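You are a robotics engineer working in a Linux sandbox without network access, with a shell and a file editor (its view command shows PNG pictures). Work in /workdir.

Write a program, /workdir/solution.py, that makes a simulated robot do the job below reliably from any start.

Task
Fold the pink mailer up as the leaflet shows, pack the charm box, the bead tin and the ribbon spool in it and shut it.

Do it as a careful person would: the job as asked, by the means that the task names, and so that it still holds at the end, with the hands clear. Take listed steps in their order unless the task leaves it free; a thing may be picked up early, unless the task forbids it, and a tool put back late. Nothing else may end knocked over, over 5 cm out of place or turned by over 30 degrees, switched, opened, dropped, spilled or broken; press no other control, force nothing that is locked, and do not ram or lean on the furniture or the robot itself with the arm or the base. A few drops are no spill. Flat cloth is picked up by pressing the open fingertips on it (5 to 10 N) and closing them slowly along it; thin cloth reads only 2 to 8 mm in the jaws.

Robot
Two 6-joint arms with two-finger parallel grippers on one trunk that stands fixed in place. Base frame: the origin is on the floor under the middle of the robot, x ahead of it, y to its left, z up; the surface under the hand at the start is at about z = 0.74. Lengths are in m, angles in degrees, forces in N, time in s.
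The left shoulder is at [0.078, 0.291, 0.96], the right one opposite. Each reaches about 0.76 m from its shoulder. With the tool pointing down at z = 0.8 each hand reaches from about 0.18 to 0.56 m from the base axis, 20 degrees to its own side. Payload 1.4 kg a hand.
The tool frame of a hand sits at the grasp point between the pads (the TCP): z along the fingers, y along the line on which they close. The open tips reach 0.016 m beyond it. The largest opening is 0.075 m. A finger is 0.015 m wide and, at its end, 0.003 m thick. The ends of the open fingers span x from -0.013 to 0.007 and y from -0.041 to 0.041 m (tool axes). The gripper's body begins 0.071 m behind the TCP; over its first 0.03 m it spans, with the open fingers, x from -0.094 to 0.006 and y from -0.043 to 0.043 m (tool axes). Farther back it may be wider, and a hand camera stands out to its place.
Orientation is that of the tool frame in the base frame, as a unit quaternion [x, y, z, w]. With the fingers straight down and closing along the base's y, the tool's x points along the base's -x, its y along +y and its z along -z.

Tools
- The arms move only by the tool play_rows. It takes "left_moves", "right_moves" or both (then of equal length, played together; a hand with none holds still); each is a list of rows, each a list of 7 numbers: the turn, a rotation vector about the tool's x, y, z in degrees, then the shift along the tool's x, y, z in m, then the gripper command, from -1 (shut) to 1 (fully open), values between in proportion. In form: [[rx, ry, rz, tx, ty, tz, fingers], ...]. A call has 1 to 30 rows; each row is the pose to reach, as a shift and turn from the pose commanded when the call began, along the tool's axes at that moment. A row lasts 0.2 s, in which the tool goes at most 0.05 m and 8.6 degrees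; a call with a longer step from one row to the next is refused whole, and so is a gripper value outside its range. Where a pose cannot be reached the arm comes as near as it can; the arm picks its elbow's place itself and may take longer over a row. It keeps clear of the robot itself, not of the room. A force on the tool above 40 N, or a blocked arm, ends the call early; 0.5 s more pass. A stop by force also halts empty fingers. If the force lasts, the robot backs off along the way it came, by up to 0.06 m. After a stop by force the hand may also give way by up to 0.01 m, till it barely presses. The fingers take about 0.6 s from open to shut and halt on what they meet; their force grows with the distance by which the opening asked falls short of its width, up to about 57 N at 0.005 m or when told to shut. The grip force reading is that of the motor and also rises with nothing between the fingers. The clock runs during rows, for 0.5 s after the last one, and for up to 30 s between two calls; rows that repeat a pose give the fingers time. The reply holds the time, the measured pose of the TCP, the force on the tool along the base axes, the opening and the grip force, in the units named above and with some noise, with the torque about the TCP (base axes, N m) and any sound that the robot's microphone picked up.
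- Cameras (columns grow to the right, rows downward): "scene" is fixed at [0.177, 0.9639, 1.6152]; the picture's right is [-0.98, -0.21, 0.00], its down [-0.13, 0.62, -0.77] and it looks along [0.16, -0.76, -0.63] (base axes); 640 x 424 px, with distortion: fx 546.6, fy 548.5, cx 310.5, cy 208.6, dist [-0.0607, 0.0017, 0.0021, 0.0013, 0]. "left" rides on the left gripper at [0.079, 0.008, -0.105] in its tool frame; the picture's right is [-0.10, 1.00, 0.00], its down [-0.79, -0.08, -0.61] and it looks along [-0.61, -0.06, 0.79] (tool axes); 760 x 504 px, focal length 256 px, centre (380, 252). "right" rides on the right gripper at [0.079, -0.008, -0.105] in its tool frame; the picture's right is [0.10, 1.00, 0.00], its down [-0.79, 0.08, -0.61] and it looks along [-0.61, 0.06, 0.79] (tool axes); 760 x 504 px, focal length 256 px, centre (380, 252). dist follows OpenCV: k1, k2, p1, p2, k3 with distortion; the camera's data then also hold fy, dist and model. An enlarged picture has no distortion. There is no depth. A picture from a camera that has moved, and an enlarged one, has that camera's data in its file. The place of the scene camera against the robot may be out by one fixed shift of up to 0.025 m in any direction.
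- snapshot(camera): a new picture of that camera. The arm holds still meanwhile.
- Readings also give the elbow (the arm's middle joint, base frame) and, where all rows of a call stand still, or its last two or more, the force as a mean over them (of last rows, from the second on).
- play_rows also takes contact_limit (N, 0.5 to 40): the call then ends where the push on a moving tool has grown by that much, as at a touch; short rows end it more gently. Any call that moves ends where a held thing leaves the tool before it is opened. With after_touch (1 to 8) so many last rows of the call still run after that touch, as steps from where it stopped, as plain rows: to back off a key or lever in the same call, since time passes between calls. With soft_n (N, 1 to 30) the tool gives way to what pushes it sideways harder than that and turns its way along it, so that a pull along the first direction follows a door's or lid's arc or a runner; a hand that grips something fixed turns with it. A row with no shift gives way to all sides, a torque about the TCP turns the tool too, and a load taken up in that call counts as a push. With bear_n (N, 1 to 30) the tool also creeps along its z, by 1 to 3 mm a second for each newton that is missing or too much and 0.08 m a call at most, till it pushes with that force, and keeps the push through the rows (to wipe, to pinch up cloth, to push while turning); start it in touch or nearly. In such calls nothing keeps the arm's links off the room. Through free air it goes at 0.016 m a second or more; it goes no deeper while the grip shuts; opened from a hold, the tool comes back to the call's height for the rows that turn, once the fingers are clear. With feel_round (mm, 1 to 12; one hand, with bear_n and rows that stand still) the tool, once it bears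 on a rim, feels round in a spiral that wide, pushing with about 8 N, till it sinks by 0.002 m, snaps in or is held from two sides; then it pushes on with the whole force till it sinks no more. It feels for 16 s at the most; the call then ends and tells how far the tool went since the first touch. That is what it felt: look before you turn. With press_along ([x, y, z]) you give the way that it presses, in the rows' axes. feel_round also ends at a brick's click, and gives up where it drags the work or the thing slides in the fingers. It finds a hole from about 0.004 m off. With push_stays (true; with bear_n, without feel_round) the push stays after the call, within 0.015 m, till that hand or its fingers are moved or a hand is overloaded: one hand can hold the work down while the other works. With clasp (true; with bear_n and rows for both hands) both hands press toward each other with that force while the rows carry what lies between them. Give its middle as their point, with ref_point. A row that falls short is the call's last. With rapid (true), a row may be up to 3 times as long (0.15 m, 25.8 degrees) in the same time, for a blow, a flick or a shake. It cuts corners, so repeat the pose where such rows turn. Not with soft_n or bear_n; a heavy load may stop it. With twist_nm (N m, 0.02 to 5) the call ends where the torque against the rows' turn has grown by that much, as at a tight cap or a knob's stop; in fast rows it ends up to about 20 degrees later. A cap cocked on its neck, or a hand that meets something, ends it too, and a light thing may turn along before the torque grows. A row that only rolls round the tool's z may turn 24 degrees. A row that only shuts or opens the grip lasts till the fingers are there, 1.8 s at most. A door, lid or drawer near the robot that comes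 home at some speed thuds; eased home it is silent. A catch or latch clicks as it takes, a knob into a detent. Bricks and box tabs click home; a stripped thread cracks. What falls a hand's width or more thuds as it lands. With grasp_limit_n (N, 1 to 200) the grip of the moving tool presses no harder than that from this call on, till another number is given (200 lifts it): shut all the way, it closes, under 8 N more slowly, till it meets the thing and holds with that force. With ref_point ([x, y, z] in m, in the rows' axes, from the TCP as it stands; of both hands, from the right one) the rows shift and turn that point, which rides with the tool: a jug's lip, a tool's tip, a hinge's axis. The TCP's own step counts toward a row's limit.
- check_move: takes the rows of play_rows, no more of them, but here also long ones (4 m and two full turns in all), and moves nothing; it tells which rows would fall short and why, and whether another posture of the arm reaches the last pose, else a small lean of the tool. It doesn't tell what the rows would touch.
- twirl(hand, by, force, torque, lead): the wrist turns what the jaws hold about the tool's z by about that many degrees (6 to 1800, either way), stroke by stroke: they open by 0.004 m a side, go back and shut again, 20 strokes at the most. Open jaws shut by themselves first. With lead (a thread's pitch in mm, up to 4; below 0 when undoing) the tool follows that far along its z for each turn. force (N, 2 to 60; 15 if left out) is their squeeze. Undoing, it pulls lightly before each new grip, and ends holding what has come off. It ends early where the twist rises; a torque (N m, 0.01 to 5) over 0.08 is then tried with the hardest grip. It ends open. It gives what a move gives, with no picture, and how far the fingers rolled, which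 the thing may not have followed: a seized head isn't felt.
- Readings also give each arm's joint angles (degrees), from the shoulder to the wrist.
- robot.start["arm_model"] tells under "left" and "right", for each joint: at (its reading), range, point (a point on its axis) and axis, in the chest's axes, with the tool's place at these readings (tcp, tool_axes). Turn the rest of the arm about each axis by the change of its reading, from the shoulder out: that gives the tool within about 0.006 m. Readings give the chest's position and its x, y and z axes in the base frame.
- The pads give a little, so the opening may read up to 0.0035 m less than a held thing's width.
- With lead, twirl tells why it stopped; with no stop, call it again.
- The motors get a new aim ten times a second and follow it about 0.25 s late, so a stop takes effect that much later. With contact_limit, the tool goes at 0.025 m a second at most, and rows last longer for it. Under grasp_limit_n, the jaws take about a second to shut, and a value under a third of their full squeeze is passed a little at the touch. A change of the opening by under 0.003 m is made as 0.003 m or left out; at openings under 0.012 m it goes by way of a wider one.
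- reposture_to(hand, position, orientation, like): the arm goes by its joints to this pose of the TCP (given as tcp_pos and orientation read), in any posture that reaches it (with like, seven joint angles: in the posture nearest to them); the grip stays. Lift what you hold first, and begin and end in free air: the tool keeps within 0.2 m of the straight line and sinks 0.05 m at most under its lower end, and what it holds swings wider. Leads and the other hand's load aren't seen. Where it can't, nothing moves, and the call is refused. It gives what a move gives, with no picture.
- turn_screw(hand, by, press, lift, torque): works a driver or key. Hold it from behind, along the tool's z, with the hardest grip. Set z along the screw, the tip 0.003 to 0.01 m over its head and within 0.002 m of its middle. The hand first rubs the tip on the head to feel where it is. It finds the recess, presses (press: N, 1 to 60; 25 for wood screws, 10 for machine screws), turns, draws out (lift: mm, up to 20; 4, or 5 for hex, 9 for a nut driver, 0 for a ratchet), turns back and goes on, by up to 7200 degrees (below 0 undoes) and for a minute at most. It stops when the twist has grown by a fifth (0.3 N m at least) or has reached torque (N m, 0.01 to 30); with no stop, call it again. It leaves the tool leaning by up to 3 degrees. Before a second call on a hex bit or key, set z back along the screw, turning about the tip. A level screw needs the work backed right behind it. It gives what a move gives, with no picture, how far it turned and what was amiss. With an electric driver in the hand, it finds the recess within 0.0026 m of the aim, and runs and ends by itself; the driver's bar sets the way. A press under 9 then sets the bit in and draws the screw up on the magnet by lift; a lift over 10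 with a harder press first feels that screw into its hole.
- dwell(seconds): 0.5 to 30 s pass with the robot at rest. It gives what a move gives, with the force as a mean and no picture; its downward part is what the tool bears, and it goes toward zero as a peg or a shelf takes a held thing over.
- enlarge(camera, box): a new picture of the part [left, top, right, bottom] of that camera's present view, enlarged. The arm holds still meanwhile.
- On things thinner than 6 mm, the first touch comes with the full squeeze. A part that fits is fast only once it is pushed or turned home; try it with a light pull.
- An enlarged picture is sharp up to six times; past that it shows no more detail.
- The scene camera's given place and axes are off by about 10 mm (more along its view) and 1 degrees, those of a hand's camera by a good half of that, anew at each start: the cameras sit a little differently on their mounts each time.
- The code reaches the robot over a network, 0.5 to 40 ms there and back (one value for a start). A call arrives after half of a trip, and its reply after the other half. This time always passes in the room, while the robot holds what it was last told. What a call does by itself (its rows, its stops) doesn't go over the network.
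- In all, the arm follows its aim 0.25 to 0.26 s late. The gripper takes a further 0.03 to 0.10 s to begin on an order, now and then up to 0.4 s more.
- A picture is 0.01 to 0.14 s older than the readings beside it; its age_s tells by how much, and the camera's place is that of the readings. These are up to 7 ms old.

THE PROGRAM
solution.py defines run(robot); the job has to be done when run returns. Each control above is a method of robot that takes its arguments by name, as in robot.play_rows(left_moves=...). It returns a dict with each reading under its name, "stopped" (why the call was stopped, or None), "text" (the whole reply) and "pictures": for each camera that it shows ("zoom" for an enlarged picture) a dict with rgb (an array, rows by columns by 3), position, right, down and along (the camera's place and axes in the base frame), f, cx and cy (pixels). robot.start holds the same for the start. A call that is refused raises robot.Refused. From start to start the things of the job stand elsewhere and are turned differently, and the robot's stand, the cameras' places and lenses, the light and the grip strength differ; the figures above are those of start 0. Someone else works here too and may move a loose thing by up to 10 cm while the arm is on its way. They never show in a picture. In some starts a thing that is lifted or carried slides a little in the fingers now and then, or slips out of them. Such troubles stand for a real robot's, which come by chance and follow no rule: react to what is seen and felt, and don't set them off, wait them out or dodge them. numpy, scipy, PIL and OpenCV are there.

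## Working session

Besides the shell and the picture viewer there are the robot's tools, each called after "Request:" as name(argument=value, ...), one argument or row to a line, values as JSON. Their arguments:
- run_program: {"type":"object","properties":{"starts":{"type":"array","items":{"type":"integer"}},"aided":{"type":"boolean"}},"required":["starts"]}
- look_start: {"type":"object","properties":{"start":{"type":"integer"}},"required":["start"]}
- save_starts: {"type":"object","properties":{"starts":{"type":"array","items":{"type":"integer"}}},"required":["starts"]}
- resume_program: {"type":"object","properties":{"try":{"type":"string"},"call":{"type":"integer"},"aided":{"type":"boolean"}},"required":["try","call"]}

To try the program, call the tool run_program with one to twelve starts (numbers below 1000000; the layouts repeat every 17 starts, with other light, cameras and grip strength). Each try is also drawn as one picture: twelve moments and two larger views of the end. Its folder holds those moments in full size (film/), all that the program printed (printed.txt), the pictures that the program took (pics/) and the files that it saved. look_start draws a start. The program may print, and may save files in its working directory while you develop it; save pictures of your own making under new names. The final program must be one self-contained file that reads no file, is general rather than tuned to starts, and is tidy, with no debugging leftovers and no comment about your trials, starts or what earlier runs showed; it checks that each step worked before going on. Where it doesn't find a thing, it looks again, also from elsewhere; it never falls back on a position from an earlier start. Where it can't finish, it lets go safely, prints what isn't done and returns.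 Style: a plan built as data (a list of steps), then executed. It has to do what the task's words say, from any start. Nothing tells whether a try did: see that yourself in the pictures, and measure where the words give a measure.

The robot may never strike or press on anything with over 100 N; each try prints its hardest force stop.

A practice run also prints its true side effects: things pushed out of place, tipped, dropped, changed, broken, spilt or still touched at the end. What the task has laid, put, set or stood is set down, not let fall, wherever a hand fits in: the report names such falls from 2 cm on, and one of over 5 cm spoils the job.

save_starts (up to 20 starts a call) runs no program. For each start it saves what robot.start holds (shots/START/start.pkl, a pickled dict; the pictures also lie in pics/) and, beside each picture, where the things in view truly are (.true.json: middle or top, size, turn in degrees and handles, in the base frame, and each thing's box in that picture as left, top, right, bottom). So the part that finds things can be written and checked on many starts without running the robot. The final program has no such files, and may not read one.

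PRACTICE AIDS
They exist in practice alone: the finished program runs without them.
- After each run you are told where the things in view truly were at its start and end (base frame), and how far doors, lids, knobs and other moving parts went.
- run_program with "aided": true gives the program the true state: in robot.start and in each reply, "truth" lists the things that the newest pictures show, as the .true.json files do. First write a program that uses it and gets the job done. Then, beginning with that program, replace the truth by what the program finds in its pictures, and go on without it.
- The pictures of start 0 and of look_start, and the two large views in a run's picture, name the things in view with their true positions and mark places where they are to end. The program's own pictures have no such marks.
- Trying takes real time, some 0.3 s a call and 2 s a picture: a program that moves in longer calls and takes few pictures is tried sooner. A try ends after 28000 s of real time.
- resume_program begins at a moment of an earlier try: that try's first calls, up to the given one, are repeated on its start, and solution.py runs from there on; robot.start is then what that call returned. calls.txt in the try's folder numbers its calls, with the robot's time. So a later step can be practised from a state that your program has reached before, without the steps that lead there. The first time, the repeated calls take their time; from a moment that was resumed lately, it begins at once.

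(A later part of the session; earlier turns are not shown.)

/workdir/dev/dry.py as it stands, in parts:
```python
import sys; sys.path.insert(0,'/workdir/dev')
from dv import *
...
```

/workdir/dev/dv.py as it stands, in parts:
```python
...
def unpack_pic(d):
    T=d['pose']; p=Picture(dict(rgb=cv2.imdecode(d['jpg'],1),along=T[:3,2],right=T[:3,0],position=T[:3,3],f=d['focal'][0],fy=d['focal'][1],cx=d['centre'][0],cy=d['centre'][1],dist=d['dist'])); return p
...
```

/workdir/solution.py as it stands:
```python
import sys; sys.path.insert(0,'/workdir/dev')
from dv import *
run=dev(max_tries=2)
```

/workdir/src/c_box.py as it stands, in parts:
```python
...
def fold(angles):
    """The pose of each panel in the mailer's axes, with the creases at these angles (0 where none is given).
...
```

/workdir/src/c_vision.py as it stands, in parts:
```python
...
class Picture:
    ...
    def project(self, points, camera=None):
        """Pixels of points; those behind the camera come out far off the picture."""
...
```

```bash
cd /workdir && cat src/i_pack.py src/j_shut.py src/z_plan.py dev/dv.py
```

```text
# ---------------------------------------------------------------- packing

LEANS = range(-12, 48, 3)


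class Packing(Bench):

    def over_tray(self):
        """A pose of the left hand from which its camera sees the tray and the table between it and the box."""
        middle = (2 * self.tray[:3, 3] + self.M[:3, 3]) / 3
        return self.viewpoint("left", middle, product((0.12, 0.2, 0.05), (0.08, 0.16), (0.36, 0.3)))

    def look_for(self, name):
        """The item's pose, from above the tray or else from other sides."""
        for side, T in (("left", self.over_tray()), ("left", self.lookout("left")), ("right", self.lookout("right"))):
            self.travel(side, T, opening=0.075, linger=1)
            place = self.spot(side, name)
            if place is not None:
                return place
        raise Trouble(f"the {name} is not to be seen")

    def spot(self, side, name, near=None):
        return find_item(self.look(side), name, near)

    def take(self, name, place, lean):
        """Grip the item where it lies, its x along the hand's lean. Returns the tool's pose in the item's axes."""
        G = item_grip(lean)
        for _ in range(3):
            self.travel("left", shifted(place @ G, 0.05 * Z), opening=0.075, linger=1)
            seen = self.spot("left", name, place)
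            self.demand(seen is not None, f"the {name} is no longer there")
            moved, place = apart(place, seen)[0], seen
            if moved < 0.015:
                break
        self.busy["left"] = True
        self.go("left", [shifted(place @ G, 0.025 * Z), place @ G], step=0.02, linger=1)
        self.fingers("left", 0, grasp_limit_n=15)
        self.call("dwell", seconds=0.7)
        self.demand(abs(self.width("left") - ITEMS[name].width + 0.001) < 0.005, f"the hand has missed the {name}")
        self.go("left", shifted(place @ G, 0.03 * Z), carrying=True)
        return G

    def set_down(self, name, T, way_out):
        self.go("left", T, -0.4 * Z, step=0.01, linger=1, carrying=True)
        self.demand(self.width("left") > ITEMS[name].width - 0.008, f"the {name} has slipped out")
        self.go("left", self.arms["left"].pose, carrying=True)
        self.fingers("left", ITEMS[name].width + 0.006, grasp_limit_n=200)
        self.leave("left", way_out, step=0.025)

    def facing(self, name, place):
        """The item's pose with its x away from the left shoulder and clear of the lid, as far as its shape allows."""
        away = bearing(place[:3, 3] - self.arms["left"].points[0])
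        away = np.interp(app(inv(self.M), place[:3, 3])[0], (0.1, 0.18), (heading(self.M) + 10, away))
        turn = (away - heading(place) + 180) % 360 - 180
        return place @ pose(rot(Z, turn if ITEMS[name].round else 180 * round(turn / 180)))

    def in_box(self, aside, height=0.0):
        return self.M @ pose(rot(Z, -90), (-0.001, aside, CARD + height))

    def slots(self, name):
        """Places across the box where the item can land, and to which it then slides: at an end, or next in the row."""
        half = ITEMS[name].length / 2
        if not self.packed:
            return [(s * (0.072 - half),) * 2 for s in (1, -1)]
        s = -np.sign(next(iter(self.packed.values())))
        taken = max(s * aside + ITEMS[other].length / 2 for other, aside in self.packed.items())
        return [(s * min(taken + half + 0.01, 0.08 - half), s * min(taken + half + 0.002, 0.075 - half))]

    def ease(self, lean, places):
        """How well the left arm reaches these places with the hand at this lean."""
        rooms = [self.arms["left"].room(shifted(P, height * Z) @ item_grip(lean)) for P in places for height in (0, 0.06)]
        return min(*rooms, 25) - 0.1 * abs(lean - 19)

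    def pack(self, name):
        """Carry the item round the lid's wing and over the wall, land it beside the others and slide it up to them."""
        arm, place = self.arms["left"], self.facing(name, self.look_for(name))
        ways = [(self.ease(lean, [place, self.in_box(landing), self.in_box(slot)]), lean, landing, slot)
                for landing, slot in self.slots(name) for lean in LEANS if hand_fits(lean, landing)]
        ease, lean, landing, slot = max(ways)
        if ease < 3:
            self.bring_nearer(name, place)
            return
        G = self.take(name, place, lean)
        gate = self.off(self.in_box(max(0.2, app(inv(self.M), place[:3, 3])[1] - 0.02), 0.075) @ G, -0.02 * X)
        level = shifted(arm.aim, 0.045 * Z)
        self.travel("left", [level, pose(between(level, gate, 0.5)[:3, :3], gate[:3, 3]), gate], carrying=True)
        self.travel("left", self.in_box(landing, 0.078) @ G, carrying=True, linger=1)
        self.go("left", self.in_box(landing, 0.025) @ G, step=0.02, carrying=True)
        self.go("left", [self.in_box(landing, 0.004) @ G, self.in_box(slot, 0.004) @ G], step=0.01, carrying=True)
        self.set_down(name, self.in_box(slot) @ G, [self.in_box(slot, height) @ G for height in (0.025, 0.085)])
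        seen = self.spot("left", name, self.in_box(slot))
        if seen is not None:
            self.packed[name] = app(inv(self.M), seen[:3, 3])[1]

    def bring_nearer(self, name, place):
        """Lay the item in the middle of the tray, where the hand can take it at any lean."""
        middle = self.facing(name, shifted(self.tray, TRAY_FLOOR * Z))
        ease, lean = max((self.ease(lean, [place, middle]), lean) for lean in LEANS)
        self.demand(ease > 0, f"the {name} is out of reach")
        T = middle @ self.take(name, place, lean)
        self.go("left", [shifted(T, 0.03 * Z), shifted(T, 0.005 * Z)], carrying=True)
        self.set_down(name, T, shifted(T, 0.05 * Z))


def item_grip(lean):
    R = downward((0, 0, 0), 0, lean)[:3, :3]
    return pose(R, 0.007 * Z - R @ TIP)


def hand_fits(lean, aside):
    """Whether the fingers, which widen toward their backs, and the camera keep clear of both side walls."""
    return (-0.021 - aside) / 0.0016 <= lean <= np.interp(aside, (-0.045, -0.02, 0, 0.05), (24, 40, 42, 15))


# ---------------------------------------------------------------- shutting the box

WINGS = [side + " lid wing" for side in SIDES]
WING_GRIPS = {side: grip(0.038, -s * 0.019, s * 65, -s) for side, s in SIGN.items()}
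PROPPED = 42   # the angle at which the lid's wing lands on the finger under it
# Lowering the lid with its flap between the jaws: its angle and their opening.
LOWERING = [(47, 0.046), (54, 0.046), (60, 0.046), (66, 0.046), (71, 0.046), (76, 0.05), (81, 0.056), (86, 0.062), (91, 0.062)]


class Shutting(Bench):

    def wings_are_in(self):
        return self.angle("lid") > 15 and min(map(self.angle, WINGS)) > 75

    def fold_wings(self):
        """Take a wing in each hand, fold both and tilt the lid until they are caught between the side walls."""
        def at(lid, wing, M=None):
            changes = {"lid": lid, **dict.fromkeys(WINGS, wing)}
            return {side: self.place(side + " lid wing", changes, M) @ WING_GRIPS[side] for side in SIDES}

        def both(stages, force):
            self.move({side: [stage[side] for stage in stages] for side in SIDES}, dict.fromkeys(SIDES, -force * Z), step=0.02, linger=1)

        if not self.is_at("wings"):
            self.bring_box("wings")
            self.see()
        self.pinch("left", "left lid wing", WING_GRIPS["left"], 0.04, 0.03)
        self.angles["lid"] = 0
        self.go("left", self.place("left lid wing") @ WING_GRIPS["left"], -3 * Z)
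        self.see()
        self.pinch("right", "right lid wing", WING_GRIPS["right"], 0.04, 0.03)
        goal = self.station("shut")
        both([at(5 * t, 93 * t, between(self.M, goal, t)) for t in (0.3, 0.6, 1)], 0)
        self.M = goal
        both([at(15, 93), at(25, 92), at(35, 91), at(45, 90), at(52, 90)], 2.5)
        self.call("dwell", seconds=8)
        self.move({side: arm.aim for side, arm in self.arms.items()})
        self.move({side: arm.aim for side, arm in self.arms.items()}, opening=0.02, linger=2)
        way_out = [(10, 0, 0, 0), (25, 0.01, 0.07, 0.015), (40, 0.02, 0.11, 0.06)]
        self.move({side: [self.off(back(arm.aim, 0.03) @ pose(rot(Y, pitch)), (x, SIGN[side] * y, z)) for pitch, x, y, z in way_out]
                   for side, arm in self.arms.items()})
        self.busy = dict.fromkeys(SIDES, False)

    def prop_lid(self):
        """Lay the left hand's fingers on the side wall under the lid, where they stop it halfway and hold the box."""
        def at(*point):
            z = (sin(38) * cos(22), -cos(38) * cos(22), -sin(22))
            return self.hand(point, z, (-cos(38), -sin(38), 0), (-0.007, 0, TIP[2]))

        self.approach("left", at(-0.05, 0.15, 0.1), 0)
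        self.go("left", [at(-0.04, 0.13, 0.085), at(-0.028, 0.1, 0.078), at(-0.026, 0.068, 0.073)], step=0.02)
        self.go("left", at(-0.02, 0.068, 0.068), -3 * Z, step=0.01)
        self.press("left", at(-0.02, 0.068, 0.066), 12)

    def tuck(self):
        """Bend the tuck flap down over the propped lid, keep it bent between the jaws, and lower it into the box."""
        def on_flap(lid, flap, pitch, opening=0.066, place=0.038):
            P = self.panel("tuck flap", {"lid": lid, "tuck flap": flap})
            return self.hand(app(P, (place, 0, -CARD / 2)), (cos(pitch), 0, -sin(pitch)), -Y, (0, opening / 2, TIP[2])), P[:3, 2]

        def on_both(lid, opening):
            """One fingertip on the lid, the other on the flap, but never below the front wall's top."""
            changes = {"lid": lid, "tuck flap": 116}
            near = app(self.panel("tuck flap", changes), (0.041, 0, -CARD / 2))
            P = self.panel("lid", changes)
            far = app(P, (0.071, 0, -CARD / 2))
            across = unit(np.maximum(near, (-1, -1, 0.068)) - far)
            return self.hand(far + across * opening / 2, np.cross(across, Y), -Y), P[:3, 2]

        self.prop_lid()
        self.see()
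        lid, bent = self.angle("lid"), self.angle("tuck flap")
        first = on_flap(lid, bent, 62)[0]
        self.approach("right", [self.off(first, (-0.05, -0.15, 0.04)), self.off(first, 0.04 * Z)], 0.066)
        self.work("right", on_flap(lid - 3, bent, 68, place=0.036)[0], step=0.02)
        self.insist("right", [on_flap(lid + 3, bent, 70), on_flap(PROPPED, bent + 2, 73)], 0.5, 3)
        flaps = [flap for flap in (10, 20, 35, 50, 65, 80, 92, 100) if flap > bent]
        self.insist("right", [on_flap(PROPPED, flap, min(75 + flap / 5, 82)) for flap in flaps], 4, 9)
        for opening, force in ((0.058, 4), (0.052, 2)):
            self.work("right", on_flap(PROPPED - 1, 104, 84, opening, 0.04)[0], (force, 0, -3), opening, step=0.015)
        self.work("right", on_both(PROPPED - 1, 0.046)[0], -3 * Z, 0.046, step=0.015, linger=2)
        prop = self.arms["left"].pose
        self.leave("left", [prop, self.off(prop, (-0.012, 0.03, 0.012)), self.off(prop, (-0.03, 0.09, 0.04))], step=0.015)
        for lid, opening in LOWERING:
            self.arms["right"].opening = opening
            self.insist("right", [on_both(lid, opening)], 3, 6 if lid < 85 else 12)
        T = on_both(*LOWERING[-1])[0]
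        self.work("right", T, -11 * Z, linger=3)
        self.leave("right", [T, self.hand((-0.045, 0, 0.12), (0.35, 0, -1), -Y)])

    def flap_is_in(self):
        edge = app(self.panel("tuck flap"), (0.057, 0, 0))
        return edge[0] > -0.06 and edge[2] < 0.062

    def press_lid(self):
        def at(lid):
            return self.hand(app(self.panel("lid", {"lid": lid}), (0.095, 0, -CARD / 2)), (0.35, 0, -1), -X)

        now = self.angle("lid")
        self.approach("right", shifted(at(now), 0.035 * Z), 0)
        self.insist("right", [(at(lid), -Z) for lid in (now, 74, 82, 88, 91, 92) if lid >= now], 2, 12)
        self.work("right", at(92), -12 * Z, linger=2)
        self.leave("right", [at(90), shifted(at(90), 0.06 * Z)])


# ---------------------------------------------------------------- the job

class Job(Folding, Packing, Shutting):

    def __init__(self, robot):
        super().__init__(robot)
        self.packed = {}

    def survey(self):
        """Find the blank and the tray, and calibrate both arms on the blank."""
        self.move({side: self.arms[side].swing([PARKED[side]]) for side in SIDES}, linger=1)
        pictures = [Picture(p) for p in self.robot.start["pictures"].values()]
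        mailer, score = find_blank(pictures)
        for side in ("right", "left"):
            mailer = calibrate(self, side, mailer)
            self.travel(side, PARKED[side])
        self.M, self.edge = mailer, app(mailer, np.c_[OUTLINE, 0 * OUTLINE[:, 0]])[:, 0].min()
        self.find_tray()

    def find_tray(self):
        self.travel("left", self.viewpoint("left", np.array([0.42, 0.14, TABLE]), [(0.14, 0.1, 0.38), (0.1, 0.1, 0.33)]), linger=1)
        self.tray, score = find_tray([self.look("left")])


def ears(side, angle):
    return {f"{side} {end} ear": angle for end in ("front", "back")}


def side_wall(side):
    return {**ears(side, 90), side + " outer wall": 90, side + " wall top": 81, side + " inner wall": 99}


# What a step is, how it is done, the creases' angles that it should leave, and whether it is done (or no longer needed).
Step = namedtuple("Step", "what action outcome done tries", defaults=(4,))

PLAN = [
    Step("find the mailer", Job.survey, {}, lambda job: job.tray is not None),
    Step("slide the blank between the hands", Job.slide, {},
         lambda job: job.angle("back wall") > 8 or job.is_at("pry", 0.018, 6), 8),
    Step("pry the front of the blank up", Job.pry, {"back wall": 16, "tipped": 16},
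         lambda job: job.angle("back wall") > 8, 5),
    Step("start the back crease", Job.tip_up, {"back wall": 48, "tipped": 48},
         lambda job: job.angle("back wall") > 32),
    Step("fold the front wall up", Job.fold_front, {"tipped": 0, "back wall": 44, "front wall": 85},
         lambda job: job.angle("front wall") > 70),
    Step("fold the back wall up", Job.fold_back, {"back wall": 80, "lid": -21},
         lambda job: job.angle("back wall") > 56),
    Step("turn the mailer square to the robot", Job.turn_round, {},
         lambda job: job.side_is_up("left") or job.is_at("right ears", 0.06, 22)),
    *(Step(f"fold the {side} ears in", lambda job, side=side: job.fold_ears(side), ears(side, 98),
           lambda job, side=side: all(map(job.ear_is_in, ears(side, 0)))) for side in ("right", "left")),
    Step("stand both walls upright", Job.straighten, {"front wall": 88, "back wall": 81},
         lambda job: job.side_is_up("right") or (job.angle("back wall") > 74 and job.angle("front wall") > 85 and job.is_at("right side"))),
    *(Step(f"roll the {side} side wall over and lock it", lambda job, side=side: job.fold_side(side),
           {**side_wall(side), "front wall": 89, "back wall": 90},
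           lambda job, side=side: job.side_is_up(side)) for side in ("right", "left")),
    Step("bring the box to the tray", Job.fetch_box, {}, lambda job: job.packed or job.is_at("pack")),
    *(Step(f"pack the {name}", lambda job, name=name: job.pack(name), {}, lambda job, name=name: name in job.packed, 6)
      for name in ITEMS),
    Step("fold the lid's wings in", Job.fold_wings, {"lid": 27, **dict.fromkeys(WINGS, 86)}, Job.wings_are_in),
    Step("tuck the flap in", Job.tuck, {"lid": 90, "tuck flap": 89}, Job.flap_is_in),
    Step("press the lid home", Job.press_lid, {"lid": 91, "tuck flap": 89}, lambda job: job.angle("lid") > 86),
]


def work_through(job):
    """Do the first step that is not done yet, look at what has come of it, and so on."""
    while True:
        step = next((step for step in PLAN if not step.done(job)), None)
        if step is None:
            print("The mailer is folded, packed and shut.")
            return
        if job.tries[step.what] == step.tries:
            print(f"Not done: {step.what}, and the steps after it.")
            return
        job.tries[step.what] += 1
        job.perform(step)


def run(robot):
    work_through(Job(robot))
import sys,glob,pickle,os,traceback,time,gzip
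for _f in sorted(glob.glob('/workdir/src/*.py')): exec(compile(open(_f).read(),_f,'exec'),globals())
np.set_printoptions(suppress=True,linewidth=200,formatter={'float':lambda x:f'{x:g}','int':str})
ABB={'FW':'front wall','BW':'back wall','LID':'lid','TF':'tuck flap','TIP':'tipped'}
for _s in SIDES:
    for _n in ('front ear','back ear','outer wall','wall top','inner wall','lid wing'): ABB[(_s[0]+''.join(w[0] for w in _n.split())).upper()]=_s+' '+_n
SH={v:k for k,v in ABB.items()}
def ang(**k): return {ABB[a]:v for a,v in k.items()}
def fa(A,ref=None,tol=1.5): return ' '.join(f'{SH[n]}={v:.0f}' for n,v in A.items() if abs(v-(ref or {}).get(n,0))>tol)
def fm(M): return f'({M[0,3]:.3f},{M[1,3]:.3f},{heading(M):.1f})'
def caller():
    st=[t for t in traceback.extract_stack() if '/src/' in t.filename and os.path.basename(t.filename)[0] in 'hijz']
    return f'{st[-1].name}:{st[-1].lineno}' if st else 'see'
def pack_pic(p): return dict(jpg=cv2.imencode('.png',p.rgb)[1],pose=p.pose,focal=p.focal,centre=p.centre,dist=p.distortion)
def unpack_pic(d):
    T=d['pose']; p=Picture(dict(rgb=cv2.imdecode(d['jpg'],1),along=T[:3,2],right=T[:3,0],position=T[:3,3],f=d['focal'][0],fy=d['focal'][1],cx=d['centre'][0],cy=d['centre'][1],dist=d['dist'])); return p
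def true_tray(T):
    return on_table(*T['bead tin']['centre'][:2],bearing(np.subtract(T['charm box']['centre'],T['ribbon spool']['centre'])))
class Dev(Job):
    """logs; with truthful, uses the truth in place of the vision"""
    n=0; truthful=('box','item'); off_=None; tM=None; nd=0; stop_at=None
    def __init__(s,robot):
        s.tA={}; s.shown={}; s.T={}; Job.__init__(s,robot)
    def __getstate__(s):
        d=dict(s.__dict__); d.pop('robot'); d['reply']={k:v for k,v in d['reply'].items() if k!='pictures'}; return d
    def call(s,name,**kw):
        r=Job.call(s,name,**kw); s.n+=1
        if 'truth' in r: s.take_truth(r['truth'])
        if name=='play_rows':
            for l in r['text'].split('\n'):
                if not l.startswith(('clock','left_','right_','chest','stops so','left joints','right joints')): print('    !',s.n,l[:160])
        return r
    def take_truth(s,truth):
        T={t['name']:t for t in truth}; s.T.update(T); s.fresh=T
        s.tA.update({n[12:]:t['now'] for n,t in T.items() if 'now' in t and n.startswith('pink mailer ')})
        if 'pink mailer' in T:
            m=T['pink mailer']; s.tilt=m['tilt']; s.tA['tipped']=m['tilt'] if m['tilt']>2 and s.tA.get('front wall',0)<50 else 0
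        P=fold(s.tA); N=[n for n in('front wall','back wall','left outer wall','right outer wall','left front ear','right front ear','left back ear','right back ear') if 'pink mailer '+n in T]
        k=[n for n in N if 'wall' in n]
        if len(k)>1: N=k
        if len(N)<2: return
        A=np.array([P[n][:2,3] for n in N]); B=np.array([T['pink mailer '+n]['pivot'][:2] for n in N]); a=A-A.mean(0); c=B-B.mean(0)
        yaw=np.degrees(np.arctan2((a[:,0]*c[:,1]-a[:,1]*c[:,0]).sum(),(a*c).sum()))
        s.tM=on_table(*(B.mean(0)-rot(Z,yaw)[:2,:2]@A.mean(0)),yaw)
    def move(s,paths,*a,**k):
        try: Job.move(s,paths,*a,**k)
        finally:
            if s.M is not None and caller()!='see':
                I=inv(s.M); o=f'{s.n:3d} {caller():16s}'
                for side in paths:
                    if len(paths)>1 and s.holder and s.holder[0]==side: continue
                    arm=s.arms[side]; p=app(I@arm.pose,TIP)*1000; e=app(I@arm.aim,TIP)*1000-p
                    o+=f' {side[0]}{np.round(p).astype(int)} e{np.round(e).astype(int)} f{np.round(I[:3,:3]@arm.felt(),1)} w{s.width(side)*1000:.1f}'
                if s.off_ is not None:
                    D=I@s.off_@s.tM; o+=f' |{D[0,3]*1000:.0f},{D[1,3]*1000:.0f},{heading(D):.0f} t{s.tilt} '+fa(s.tA,s.shown)
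                    s.shown.update({n:v for n,v in s.tA.items() if abs(v-s.shown.get(n,0))>1.5})
                print(o)
    def find_tray(s):
        if s.tM is not None:
            s.off_=s.M@inv(s.tM); print('calibrated',fm(s.M),'true',fm(s.tM))
        Job.find_tray(s); s.dump('tray',pictures=[pack_pic(s.look('left'))])
        t=all(n in s.T for n in ITEMS); print('tray',fm(s.tray),t and fm(true_tray(s.T)))
        if t and 'item' in s.truthful: s.tray=s.off_@true_tray(s.T)
        print(' '.join(k+fm(s.station(k)) for k in STATIONS))
    def dump(s,kind,**d):
        s.nd+=1; pickle.dump(dict(d,kind=kind,at=caller(),step=s.step,M=s.M,angles=dict(s.angles),tM=None if s.tM is None else s.off_@s.tM,tA=dict(s.tA),T=dict(s.T),off=s.off_,tilt=getattr(s,'tilt',0),
                                 hands={k:(a.pose,s.width(k),s.busy[k]) for k,a in s.arms.items()}),open(f'data_{s.n:04d}_{kind}.pkl','wb'))
    def estimate(s,pictures,outcome):
        s.dump('box',pictures=[pack_pic(p) for p in pictures],outcome=outcome)
        if 'box' in s.truthful: s.M=s.off_@s.tM; s.angles=dict(s.tA); print('  seen',fm(s.M),fa(s.angles)); return
        t=time.time(); Job.estimate(s,pictures,outcome); o=f'  seen {fm(s.M)} {fa(s.angles)} ({time.time()-t:.0f}s)'
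        if s.tM is not None:
            D=inv(s.off_@s.tM)@s.M; o+=f' ERR {D[0,3]*1000:.1f},{D[1,3]*1000:.1f},{heading(D):.1f} '+fa({n:s.angle(n)-v for n,v in s.tA.items()},tol=4)
        print(o)
    def glance(s,side):
        if 'box' not in s.truthful: return Job.glance(s,side)
        if not any(s.busy.values()):
            s.dump('glance',pictures=[pack_pic(s.look(side))])
            s.demand(apart(s.M,s.off_@s.tM)[0]<.01,'the mailer has been moved')
    def spot(s,side,name,near=None):
        p=s.look(side); s.dump('item',pictures=[pack_pic(p)],name=name,near=near); t=s.T.get(name); I=None
        if t:
            I=s.off_@pose(rot(Z,t['yaw']+90),np.array(t['centre'])-.0085*Z); print('  ',name,t['centre'],t['yaw'],t['tilt'],'in box',np.round(app(inv(s.M),I[:3,3])*1000))
        if 'item' not in s.truthful:
            J=s.find(p,name,near); print('   found',name,J is not None and fm(J),J is not None and I is not None and np.round((J-I)[:3,3]*1000,1)); I=J
        if I is not None and near is not None: I=s.facing(name,I) if not ITEMS[name].round else pose(near[:3,:3],I[:3,3])
        return I
    def perform(s,step):
        s.step=step.what
        if s.stop_at and s.stop_at in step.what: raise SystemExit
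        s.tries[step.what]-=1; pickle.dump(s,open(f'state_{s.n:04d}.pkl','wb')); s.tries[step.what]+=1
        print(f"== {step.what} #{s.tries[step.what]} call {s.n} t={s.reply.get('clock',0):.0f}"); Job.perform(s,step)
def dev(resume=None,truthful=('box','item'),stop_at=None,first=None,max_tries=None):
    def run(robot):
        out=sys.stdout; sys.stdout=open('log.txt','w',buffering=1)
        try:
            if resume:
                s=pickle.load(open(glob.glob(f'/workdir/runs/{resume[0]}*/state_{resume[1]:04d}.pkl')[0],'rb')); s.robot=robot
            else: s=Dev(robot)
            s.truthful=truthful; s.stop_at=stop_at
            if max_tries: PLAN[:]=[p._replace(tries=min(p.tries,max_tries+3*('slide' in p.what))) for p in PLAN]
            if first: first(s)
            work_through(s)
        except SystemExit: pass
        except Exception as e:
            print('CRASH',repr(e)[:300],[(os.path.basename(t.filename),t.lineno) for t in traceback.extract_tb(e.__traceback__)][1:])
        sys.stdout=out; print(open('log.txt').read().split('\n')[-2][:200])
    return run
```

```bash
cd /workdir && ls runs | tail -12 && for d in runs/083_start8 runs/083_start14 runs/083_start4 runs/078_start3; do echo $d; ls $d | grep data_ | tr '\n' ' '; echo; done; cat dev/vis0.py; cat mont.py; cat dev/ed.py; cat lg.sh
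```

```text
074_start3
075_start3
076_start3
077_start3
078_start3
079_start3
080_start3
081_start3
082_start3
083_start14
083_start4
083_start8
runs/083_start8
data_0102_tray.pkl data_0106_box.pkl data_0109_glance.pkl data_0121_box.pkl data_0124_glance.pkl data_0136_box.pkl data_0139_glance.pkl data_0151_box.pkl data_0154_glance.pkl data_0166_box.pkl data_0169_glance.pkl data_0181_box.pkl data_0184_glance.pkl data_0212_box.pkl data_0215_glance.pkl data_0238_box.pkl data_0241_glance.pkl data_0262_box.pkl data_0265_glance.pkl data_0274_box.pkl data_0301_box.pkl data_0304_glance.pkl data_0320_box.pkl data_0323_glance.pkl data_0332_box.pkl data_0344_box.pkl data_0367_box.pkl data_0370_glance.pkl data_0383_box.pkl data_0395_box.pkl data_0414_box.pkl data_0417_glance.pkl data_0426_box.pkl data_0449_box.pkl data_0452_glance.pkl data_0463_box.pkl data_0528_box.pkl data_0531_glance.pkl data_0540_box.pkl data_0617_box.pkl data_0620_glance.pkl data_0640_box.pkl data_0643_item.pkl data_0646_item.pkl data_0670_item.pkl data_0674_box.pkl data_0677_item.pkl data_0680_item.pkl data_0704_item.pkl data_0708_box.pkl data_0711_item.pkl data_0714_item.pkl data_0738_item.pkl data_0742_box.pkl data_0745_glance.pkl data_0765_box.pkl data_0768_glance.pkl data_0777_box.pkl data_0798_box.pkl data_0801_glance.pkl data_0810_box.pkl data_0868_box.pkl 
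runs/083_start14
data_0102_tray.pkl data_0106_box.pkl data_0109_glance.pkl data_0125_box.pkl data_0128_glance.pkl data_0140_box.pkl data_0143_glance.pkl data_0171_box.pkl data_0174_glance.pkl data_0197_box.pkl data_0200_glance.pkl data_0221_box.pkl data_0224_glance.pkl data_0233_box.pkl data_0260_box.pkl data_0263_glance.pkl data_0279_box.pkl data_0282_glance.pkl data_0291_box.pkl data_0303_box.pkl data_0326_box.pkl data_0329_glance.pkl data_0342_box.pkl data_0354_box.pkl data_0373_box.pkl data_0376_glance.pkl data_0385_box.pkl data_0408_box.pkl data_0411_glance.pkl data_0422_box.pkl data_0493_box.pkl data_0496_glance.pkl data_0505_box.pkl data_0576_box.pkl data_0579_glance.pkl data_0599_box.pkl data_0602_item.pkl data_0605_item.pkl data_0629_item.pkl data_0633_box.pkl data_0636_item.pkl data_0639_item.pkl data_0642_item.pkl data_0645_item.pkl data_0656_box.pkl data_0659_item.pkl data_0662_item.pkl data_0686_item.pkl data_0690_box.pkl data_0693_item.pkl data_0696_item.pkl data_0720_item.pkl data_0724_box.pkl data_0727_glance.pkl data_0747_box.pkl data_0750_glance.pkl data_0759_box.pkl data_0780_box.pkl data_0783_glance.pkl data_0792_box.pkl data_0850_box.pkl data_0853_glance.pkl data_0871_box.pkl data_0874_glance.pkl data_0892_box.pkl 
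runs/083_start4
data_0102_tray.pkl data_0106_box.pkl data_0109_glance.pkl data_0121_box.pkl data_0124_glance.pkl data_0155_box.pkl data_0158_glance.pkl data_0189_box.pkl 
runs/078_start3
data_0102_tray.pkl data_0106_box.pkl data_0109_glance.pkl data_0121_box.pkl data_0124_glance.pkl data_0136_box.pkl data_0139_glance.pkl data_0167_box.pkl data_0170_glance.pkl data_0193_box.pkl data_0196_glance.pkl data_0217_box.pkl data_0220_glance.pkl data_0229_box.pkl data_0256_box.pkl data_0259_glance.pkl data_0275_box.pkl data_0278_glance.pkl data_0287_box.pkl data_0299_box.pkl data_0322_box.pkl data_0325_glance.pkl data_0338_box.pkl data_0350_box.pkl data_0369_box.pkl data_0372_glance.pkl data_0381_box.pkl data_0404_box.pkl data_0407_glance.pkl data_0418_box.pkl data_0489_box.pkl data_0492_glance.pkl data_0501_box.pkl data_0576_box.pkl data_0579_glance.pkl data_0599_box.pkl data_0602_item.pkl data_0605_item.pkl data_0627_item.pkl data_0631_box.pkl data_0634_item.pkl data_0637_item.pkl data_0659_item.pkl data_0663_box.pkl data_0666_item.pkl data_0669_item.pkl data_0691_item.pkl data_0695_box.pkl 
import numpy as np, cv2
from kin import *
from scipy.ndimage import map_coordinates
HALF=np.array([(-110,0),(-111.5,5.4),(-115.3,9.3),(-120.8,10.8),(-120.8,90),(-118.7,90),(-116.8,118.5),(-103,143.4),(-65.4,143.4),(-61.4,139),(-59.8,139),(-59.8,156.3),(-55.9,156.3),(-52.8,222.3),(52.8,222.3),(55.9,156.3),(59.8,156.3),(59.8,139),(61.4,139),(65.4,143.4),(103,143.4),(116.8,118.5),(118.7,90),(120.8,90),(122.5,82),(127.2,96.8),(137.6,110.4),(153.2,123.5),(171.4,134.7),(209.4,134.7),(227.6,82.3),(234.8,82.3),(234.8,76.8),(272.2,76.6),(280.8,73.3),(288.3,65.6),(291,56.8),(291,0)],float)
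def full(H): return np.vstack([H,(H*[1,-1])[-2:0:-1]])
def campose(p): 
    R=np.column_stack([p['right'],p['down'],p['along']]); u,_,vt=np.linalg.svd(R); return pose(u@vt,p['position'])
def proj(p,C,X):
    Y=app(inv(C),X); z=np.maximum(Y[...,2],1e-3); x=Y[...,0]/z; y=Y[...,1]/z
    if p.get('dist') is not None:
        k1,k2,p1,p2,k3=p['dist']; r=x*x+y*y; g=1+k1*r+k2*r*r+k3*r**3
        x,y=x*g+2*p1*x*y+p2*(r+2*x*x),y*g+p1*(r+2*y*y)+2*p2*x*y
    return np.stack([p['cx']+p['f']*x,p['cy']+p.get('fy',p['f'])*y],-1),Y[...,2]
def pinkness(rgb):
    f=cv2.GaussianBlur(rgb.astype('f4'),(0,0),0.7); r,g,b=f[...,0],f[...,1],f[...,2]
    return (r+b-2*g)
def samples(P,sp=4.0):
    I=[];Tt=[]
    for i in range(len(P)):
        L=np.linalg.norm(P[(i+1)%len(P)]-P[i])
        if L<5: continue
        n=max(1,int((L-3)/sp)); 
        for t in (np.arange(n)+.5)/n: I.append(i);Tt.append((1.5+t*(L-3))/L)
    return np.array(I),np.array(Tt)
def pts(P,I,Tt):
    A=P[I];B=P[(I+1)%len(P)]; X=A+(B-A)*Tt[:,None]; d=B-A; d/=np.linalg.norm(d,axis=1)[:,None]
    N=np.c_[-d[:,1],d[:,0]]
    z=np.zeros((len(X),1)); return np.c_[X/1000,z],np.c_[N,z],np.c_[d,z]
def search(p,C,X,N,D,K,lum,reach):
    a,z=proj(p,C,X); t=proj(p,C,X+D*1e-4)[0]-a; t/=np.linalg.norm(t,axis=1)[:,None]+1e-12
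    n=np.c_[-t[:,1],t[:,0]]; n*=np.sign(((proj(p,C,X+N*1e-4)[0]-a)*n).sum(1))[:,None]
    s=np.arange(-reach-3,reach+3.01,0.5); S=a[:,None]+n[:,None]*s[None,:,None]
    v=map_coordinates(K,[S[...,1],S[...,0]],order=1,cval=np.nan); l=map_coordinates(lum,[S[...,1],S[...,0]],order=1,cval=0)
    g=v[:,:-6]-v[:,6:]; g=np.nan_to_num(g,nan=-1); g[:,:3]=-1; g[:,-3:]=-1
    j=g.argmax(1); i=np.arange(len(a)); jj=np.clip(j,1,g.shape[1]-2)
    y0,y1,y2=g[i,jj-1],g[i,jj],g[i,jj+1]; off=s[3:-3][jj]+0.5*np.clip(0.5*(y0-y2)/np.minimum(y0-2*y1+y2,-1e-6),-1,1)
    ok=(z>0.02)&(y1>0.4*np.nanpercentile(K,90))&(l[i,np.minimum(j+14,l.shape[1]-1)]>90)
    return ok,a+n*off[:,None],n

from scipy.optimize import least_squares
def d6(x): return pose(Rot.from_rotvec(x[:3]).as_matrix(),x[3:])
def fitflat(p,C,reaches=(40,30,20,12,6,4,3)):
    K=pinkness(p['rgb']); L=p['rgb'].mean(2); Pp=full(HALF); I,Tt=samples(Pp); X,N,D=pts(Pp,I,Tt)
    for reach in reaches:
        ok,e,n=search(p,C,X,N,D,K,L,reach)
        r=least_squares(lambda x:np.r_[((proj(p,C@d6(x),X[ok])[0]-e[ok])*n[ok]).sum(1),x*30],np.zeros(6),loss='cauchy',f_scale=reach/5)
        C=C@d6(r.x)
    return C,int(ok.sum()),float(np.median(np.abs(r.fun)))
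def tips(z):
    g=cv2.GaussianBlur(z['rgb'].astype('f4').mean(2),(0,0),1.0); th=0.5*(np.percentile(g,5)+np.percentile(g,70))
    n,lab=cv2.connectedComponents((g<th).astype('u1')); m=np.isin(lab,[l for l in np.unique(lab[-1]) if l and (lab==l).sum()>3000])
    out=[];w=m.shape[1]//2
    for h,o in ((m[:,:w],0),(m[:,w:],w)):
        ys,xs=np.nonzero(h); top=ys<ys.min()+z['f']*0.006
        out.append(((xs[top].mean()+o-z['cx'])/z['f'],(ys.min()-z['cy'])/z['f']))
    return np.array(out)
import sys,glob
from PIL import Image, ImageDraw
def mont(files,cols,w,out='/tmp/a.png'):
    ims=[Image.open(f).convert('RGB') for f in files]
    h=int(w*ims[0].size[1]/ims[0].size[0]); rows=-(-len(ims)//cols)
    W=Image.new('RGB',(w*cols,h*rows))
    for j,(im,f) in enumerate(zip(ims,files)):
        im=im.resize((w,h),Image.LANCZOS); ImageDraw.Draw(im).text((3,3),f.split('/')[-1][:-4],fill=(255,255,0)); W.paste(im,((j%cols)*w,(j//cols)*h))
    W.save(out)
if __name__=='__main__':
    cols,w=int(sys.argv[1]),int(sys.argv[2])
    mont(sys.argv[3:],cols,w)
def sub(p,*pairs):
    p='/workdir/'+p; s=open(p).read()
    for a,b in zip(pairs[::2],pairs[1::2]):
        assert a in s,(p,a); s=s.replace(a,b)
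    open(p,'w').write(s)
#!/bin/bash
d=$(ls -d /workdir/runs/* | tail -1); echo $d; cat $d/log.txt | cut -c1-${W:-230}; tail -12 $d/printed.txt | cut -c1-200
if [ -n "$1" ]; then python3 /workdir/mont.py $1 $2 $(ls $d/pics/*_${3:-zoom}.png | grep -v /000_ | tail -${4:-12}); fi
```

```bash
cd /workdir && cat > dev/show.py <<'E'
import sys; sys.path.insert(0,'/workdir/dev')
from dv import *
def load(f):
    d=pickle.load(open(f,'rb')); d['pics']=[unpack_pic(p) for p in d['pictures']]; d['f']=f; return d
def draw(p,M,A,col=(0,255,0),im=None,cam=None):
    im=p.rgb.copy() if im is None else im
    for n,T in fold(A).items():
        px=p.project(app(M@T,PANELS[n].corners),cam)
        cv2.polylines(im,[np.round(np.clip(px,-3000,3000)*16).astype(np.int32)],True,col,1,cv2.LINE_AA,4)
    return im
def sheet(ims,cols,w,labels=None,out='/tmp/a.png'):
    h=int(w*422/640); W=np.zeros((h*-(-len(ims)//cols),w*cols,3),np.uint8)
    for j,im in enumerate(ims):
        im=cv2.resize(im,(w,h),interpolation=cv2.INTER_AREA)
        if labels: cv2.putText(im,labels[j],(3,12),0,.4,(255,255,0),1)
        W[j//cols*h:][:h,j%cols*w:][:,:w]=im
    cv2.imwrite(out,W[...,::-1])
if __name__=='__main__':
    ims=[];L=[]
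    for f in sys.argv[4:]:
        d=load(f)
        for p in d['pics']:
            ims.append(draw(p,d['tM'],d['tA']) if sys.argv[3]=='t' else p.rgb); L.append(f.split('_')[-2]+' '+d['step'][:28])
    sheet(ims,int(sys.argv[1]),int(sys.argv[2]),L)
E
export OMP_NUM_THREADS=1; cd runs/083_start8; python3 ../../dev/show.py 5 400 n data_0{181,212,238,262,274,301,320,332,344,367,383,414,426,449,463}_box.pkl
```

```text
(no output)
```

View /tmp/a.png

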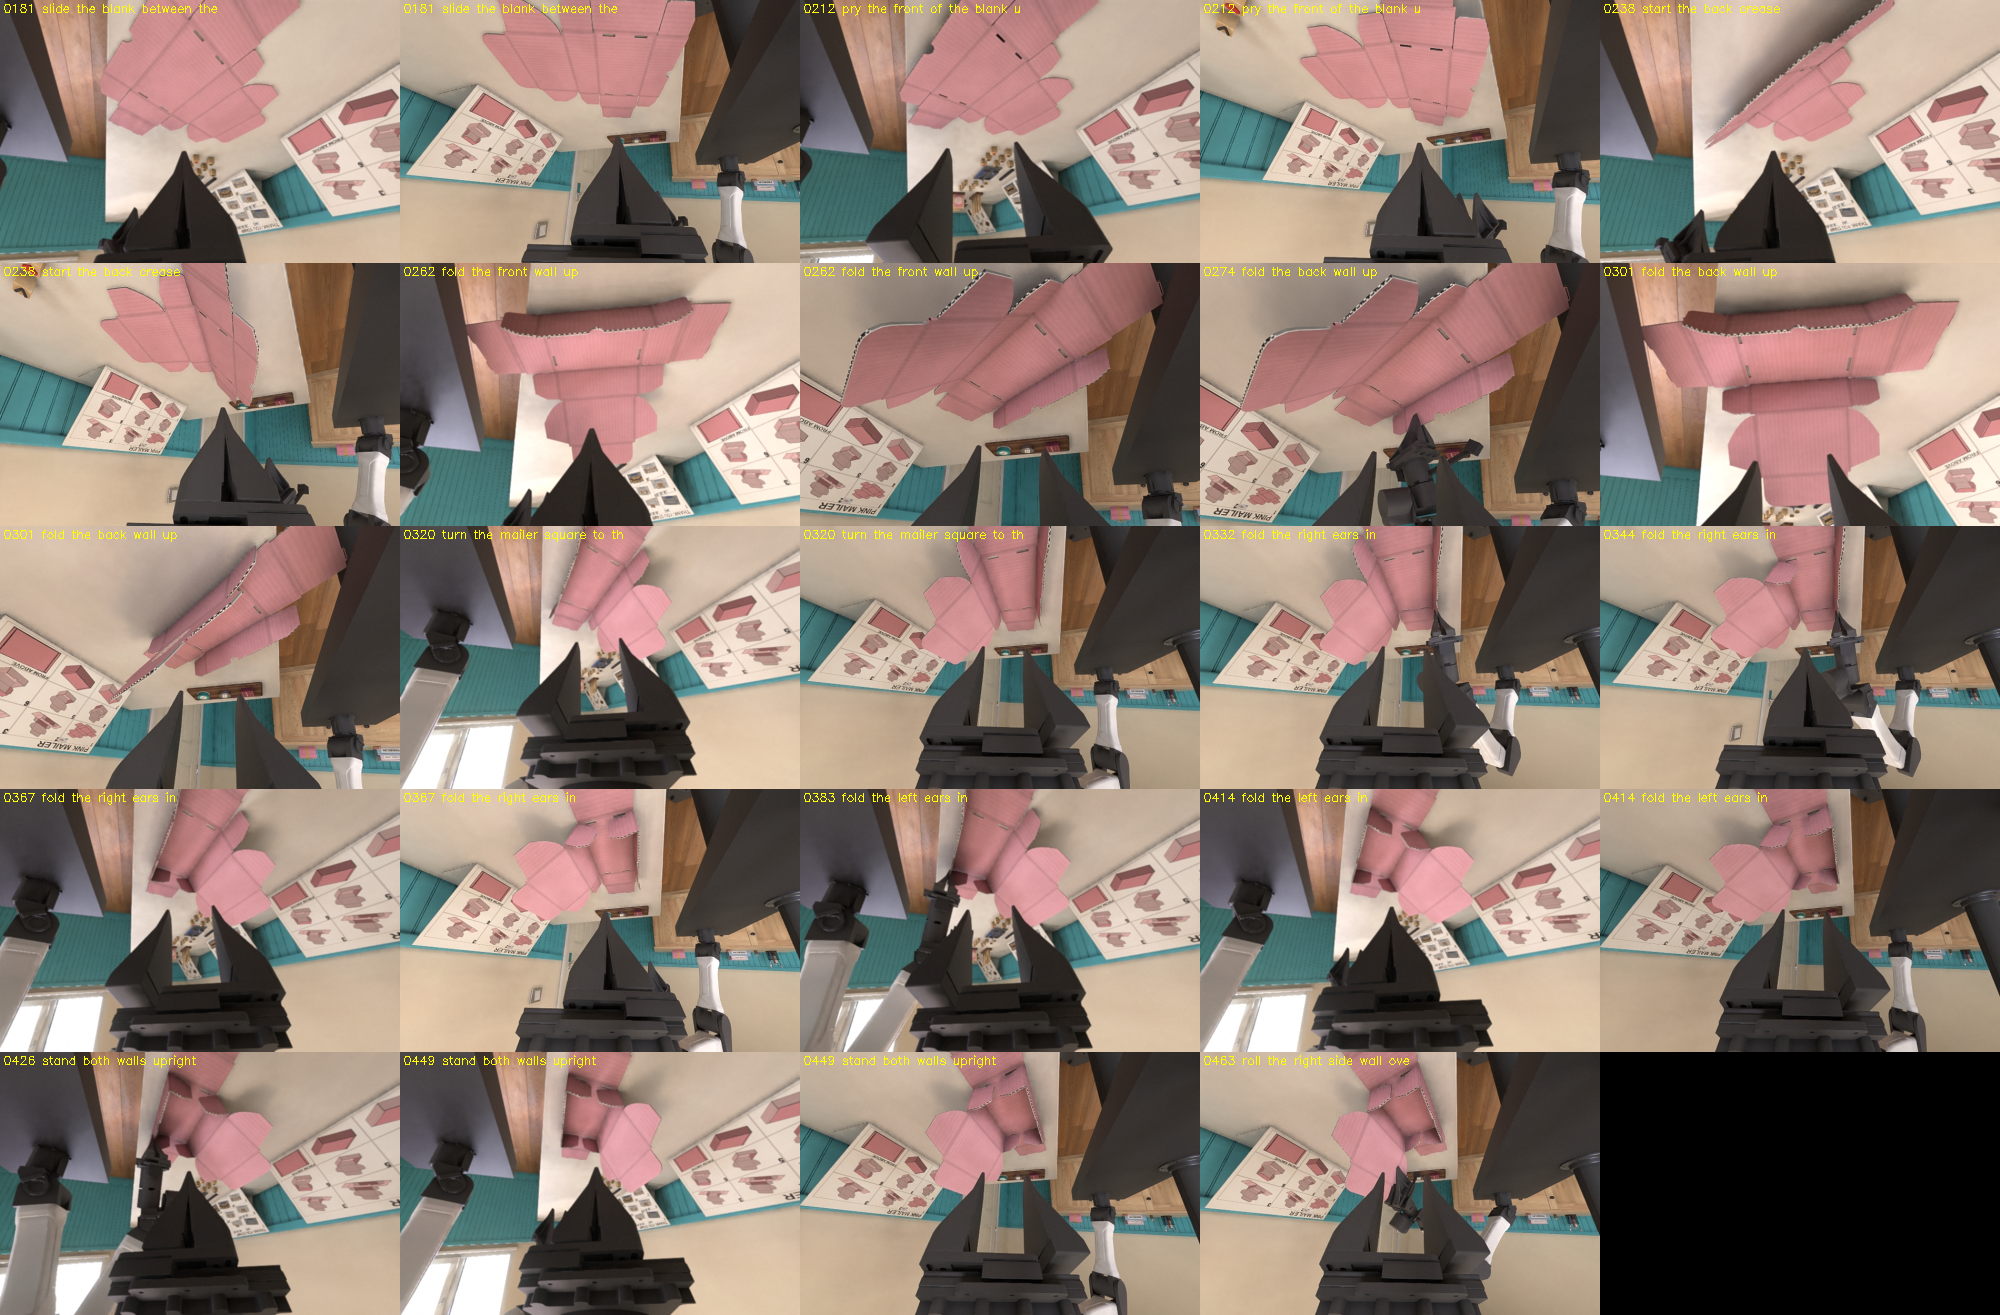

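```bash
cd /workdir/runs/083_start14; export OMP_NUM_THREADS=1; python3 ../../dev/show.py 3 640 t data_0{408,493,599,747,780,792,850}_box.pkl
```

```text
(no output)
```

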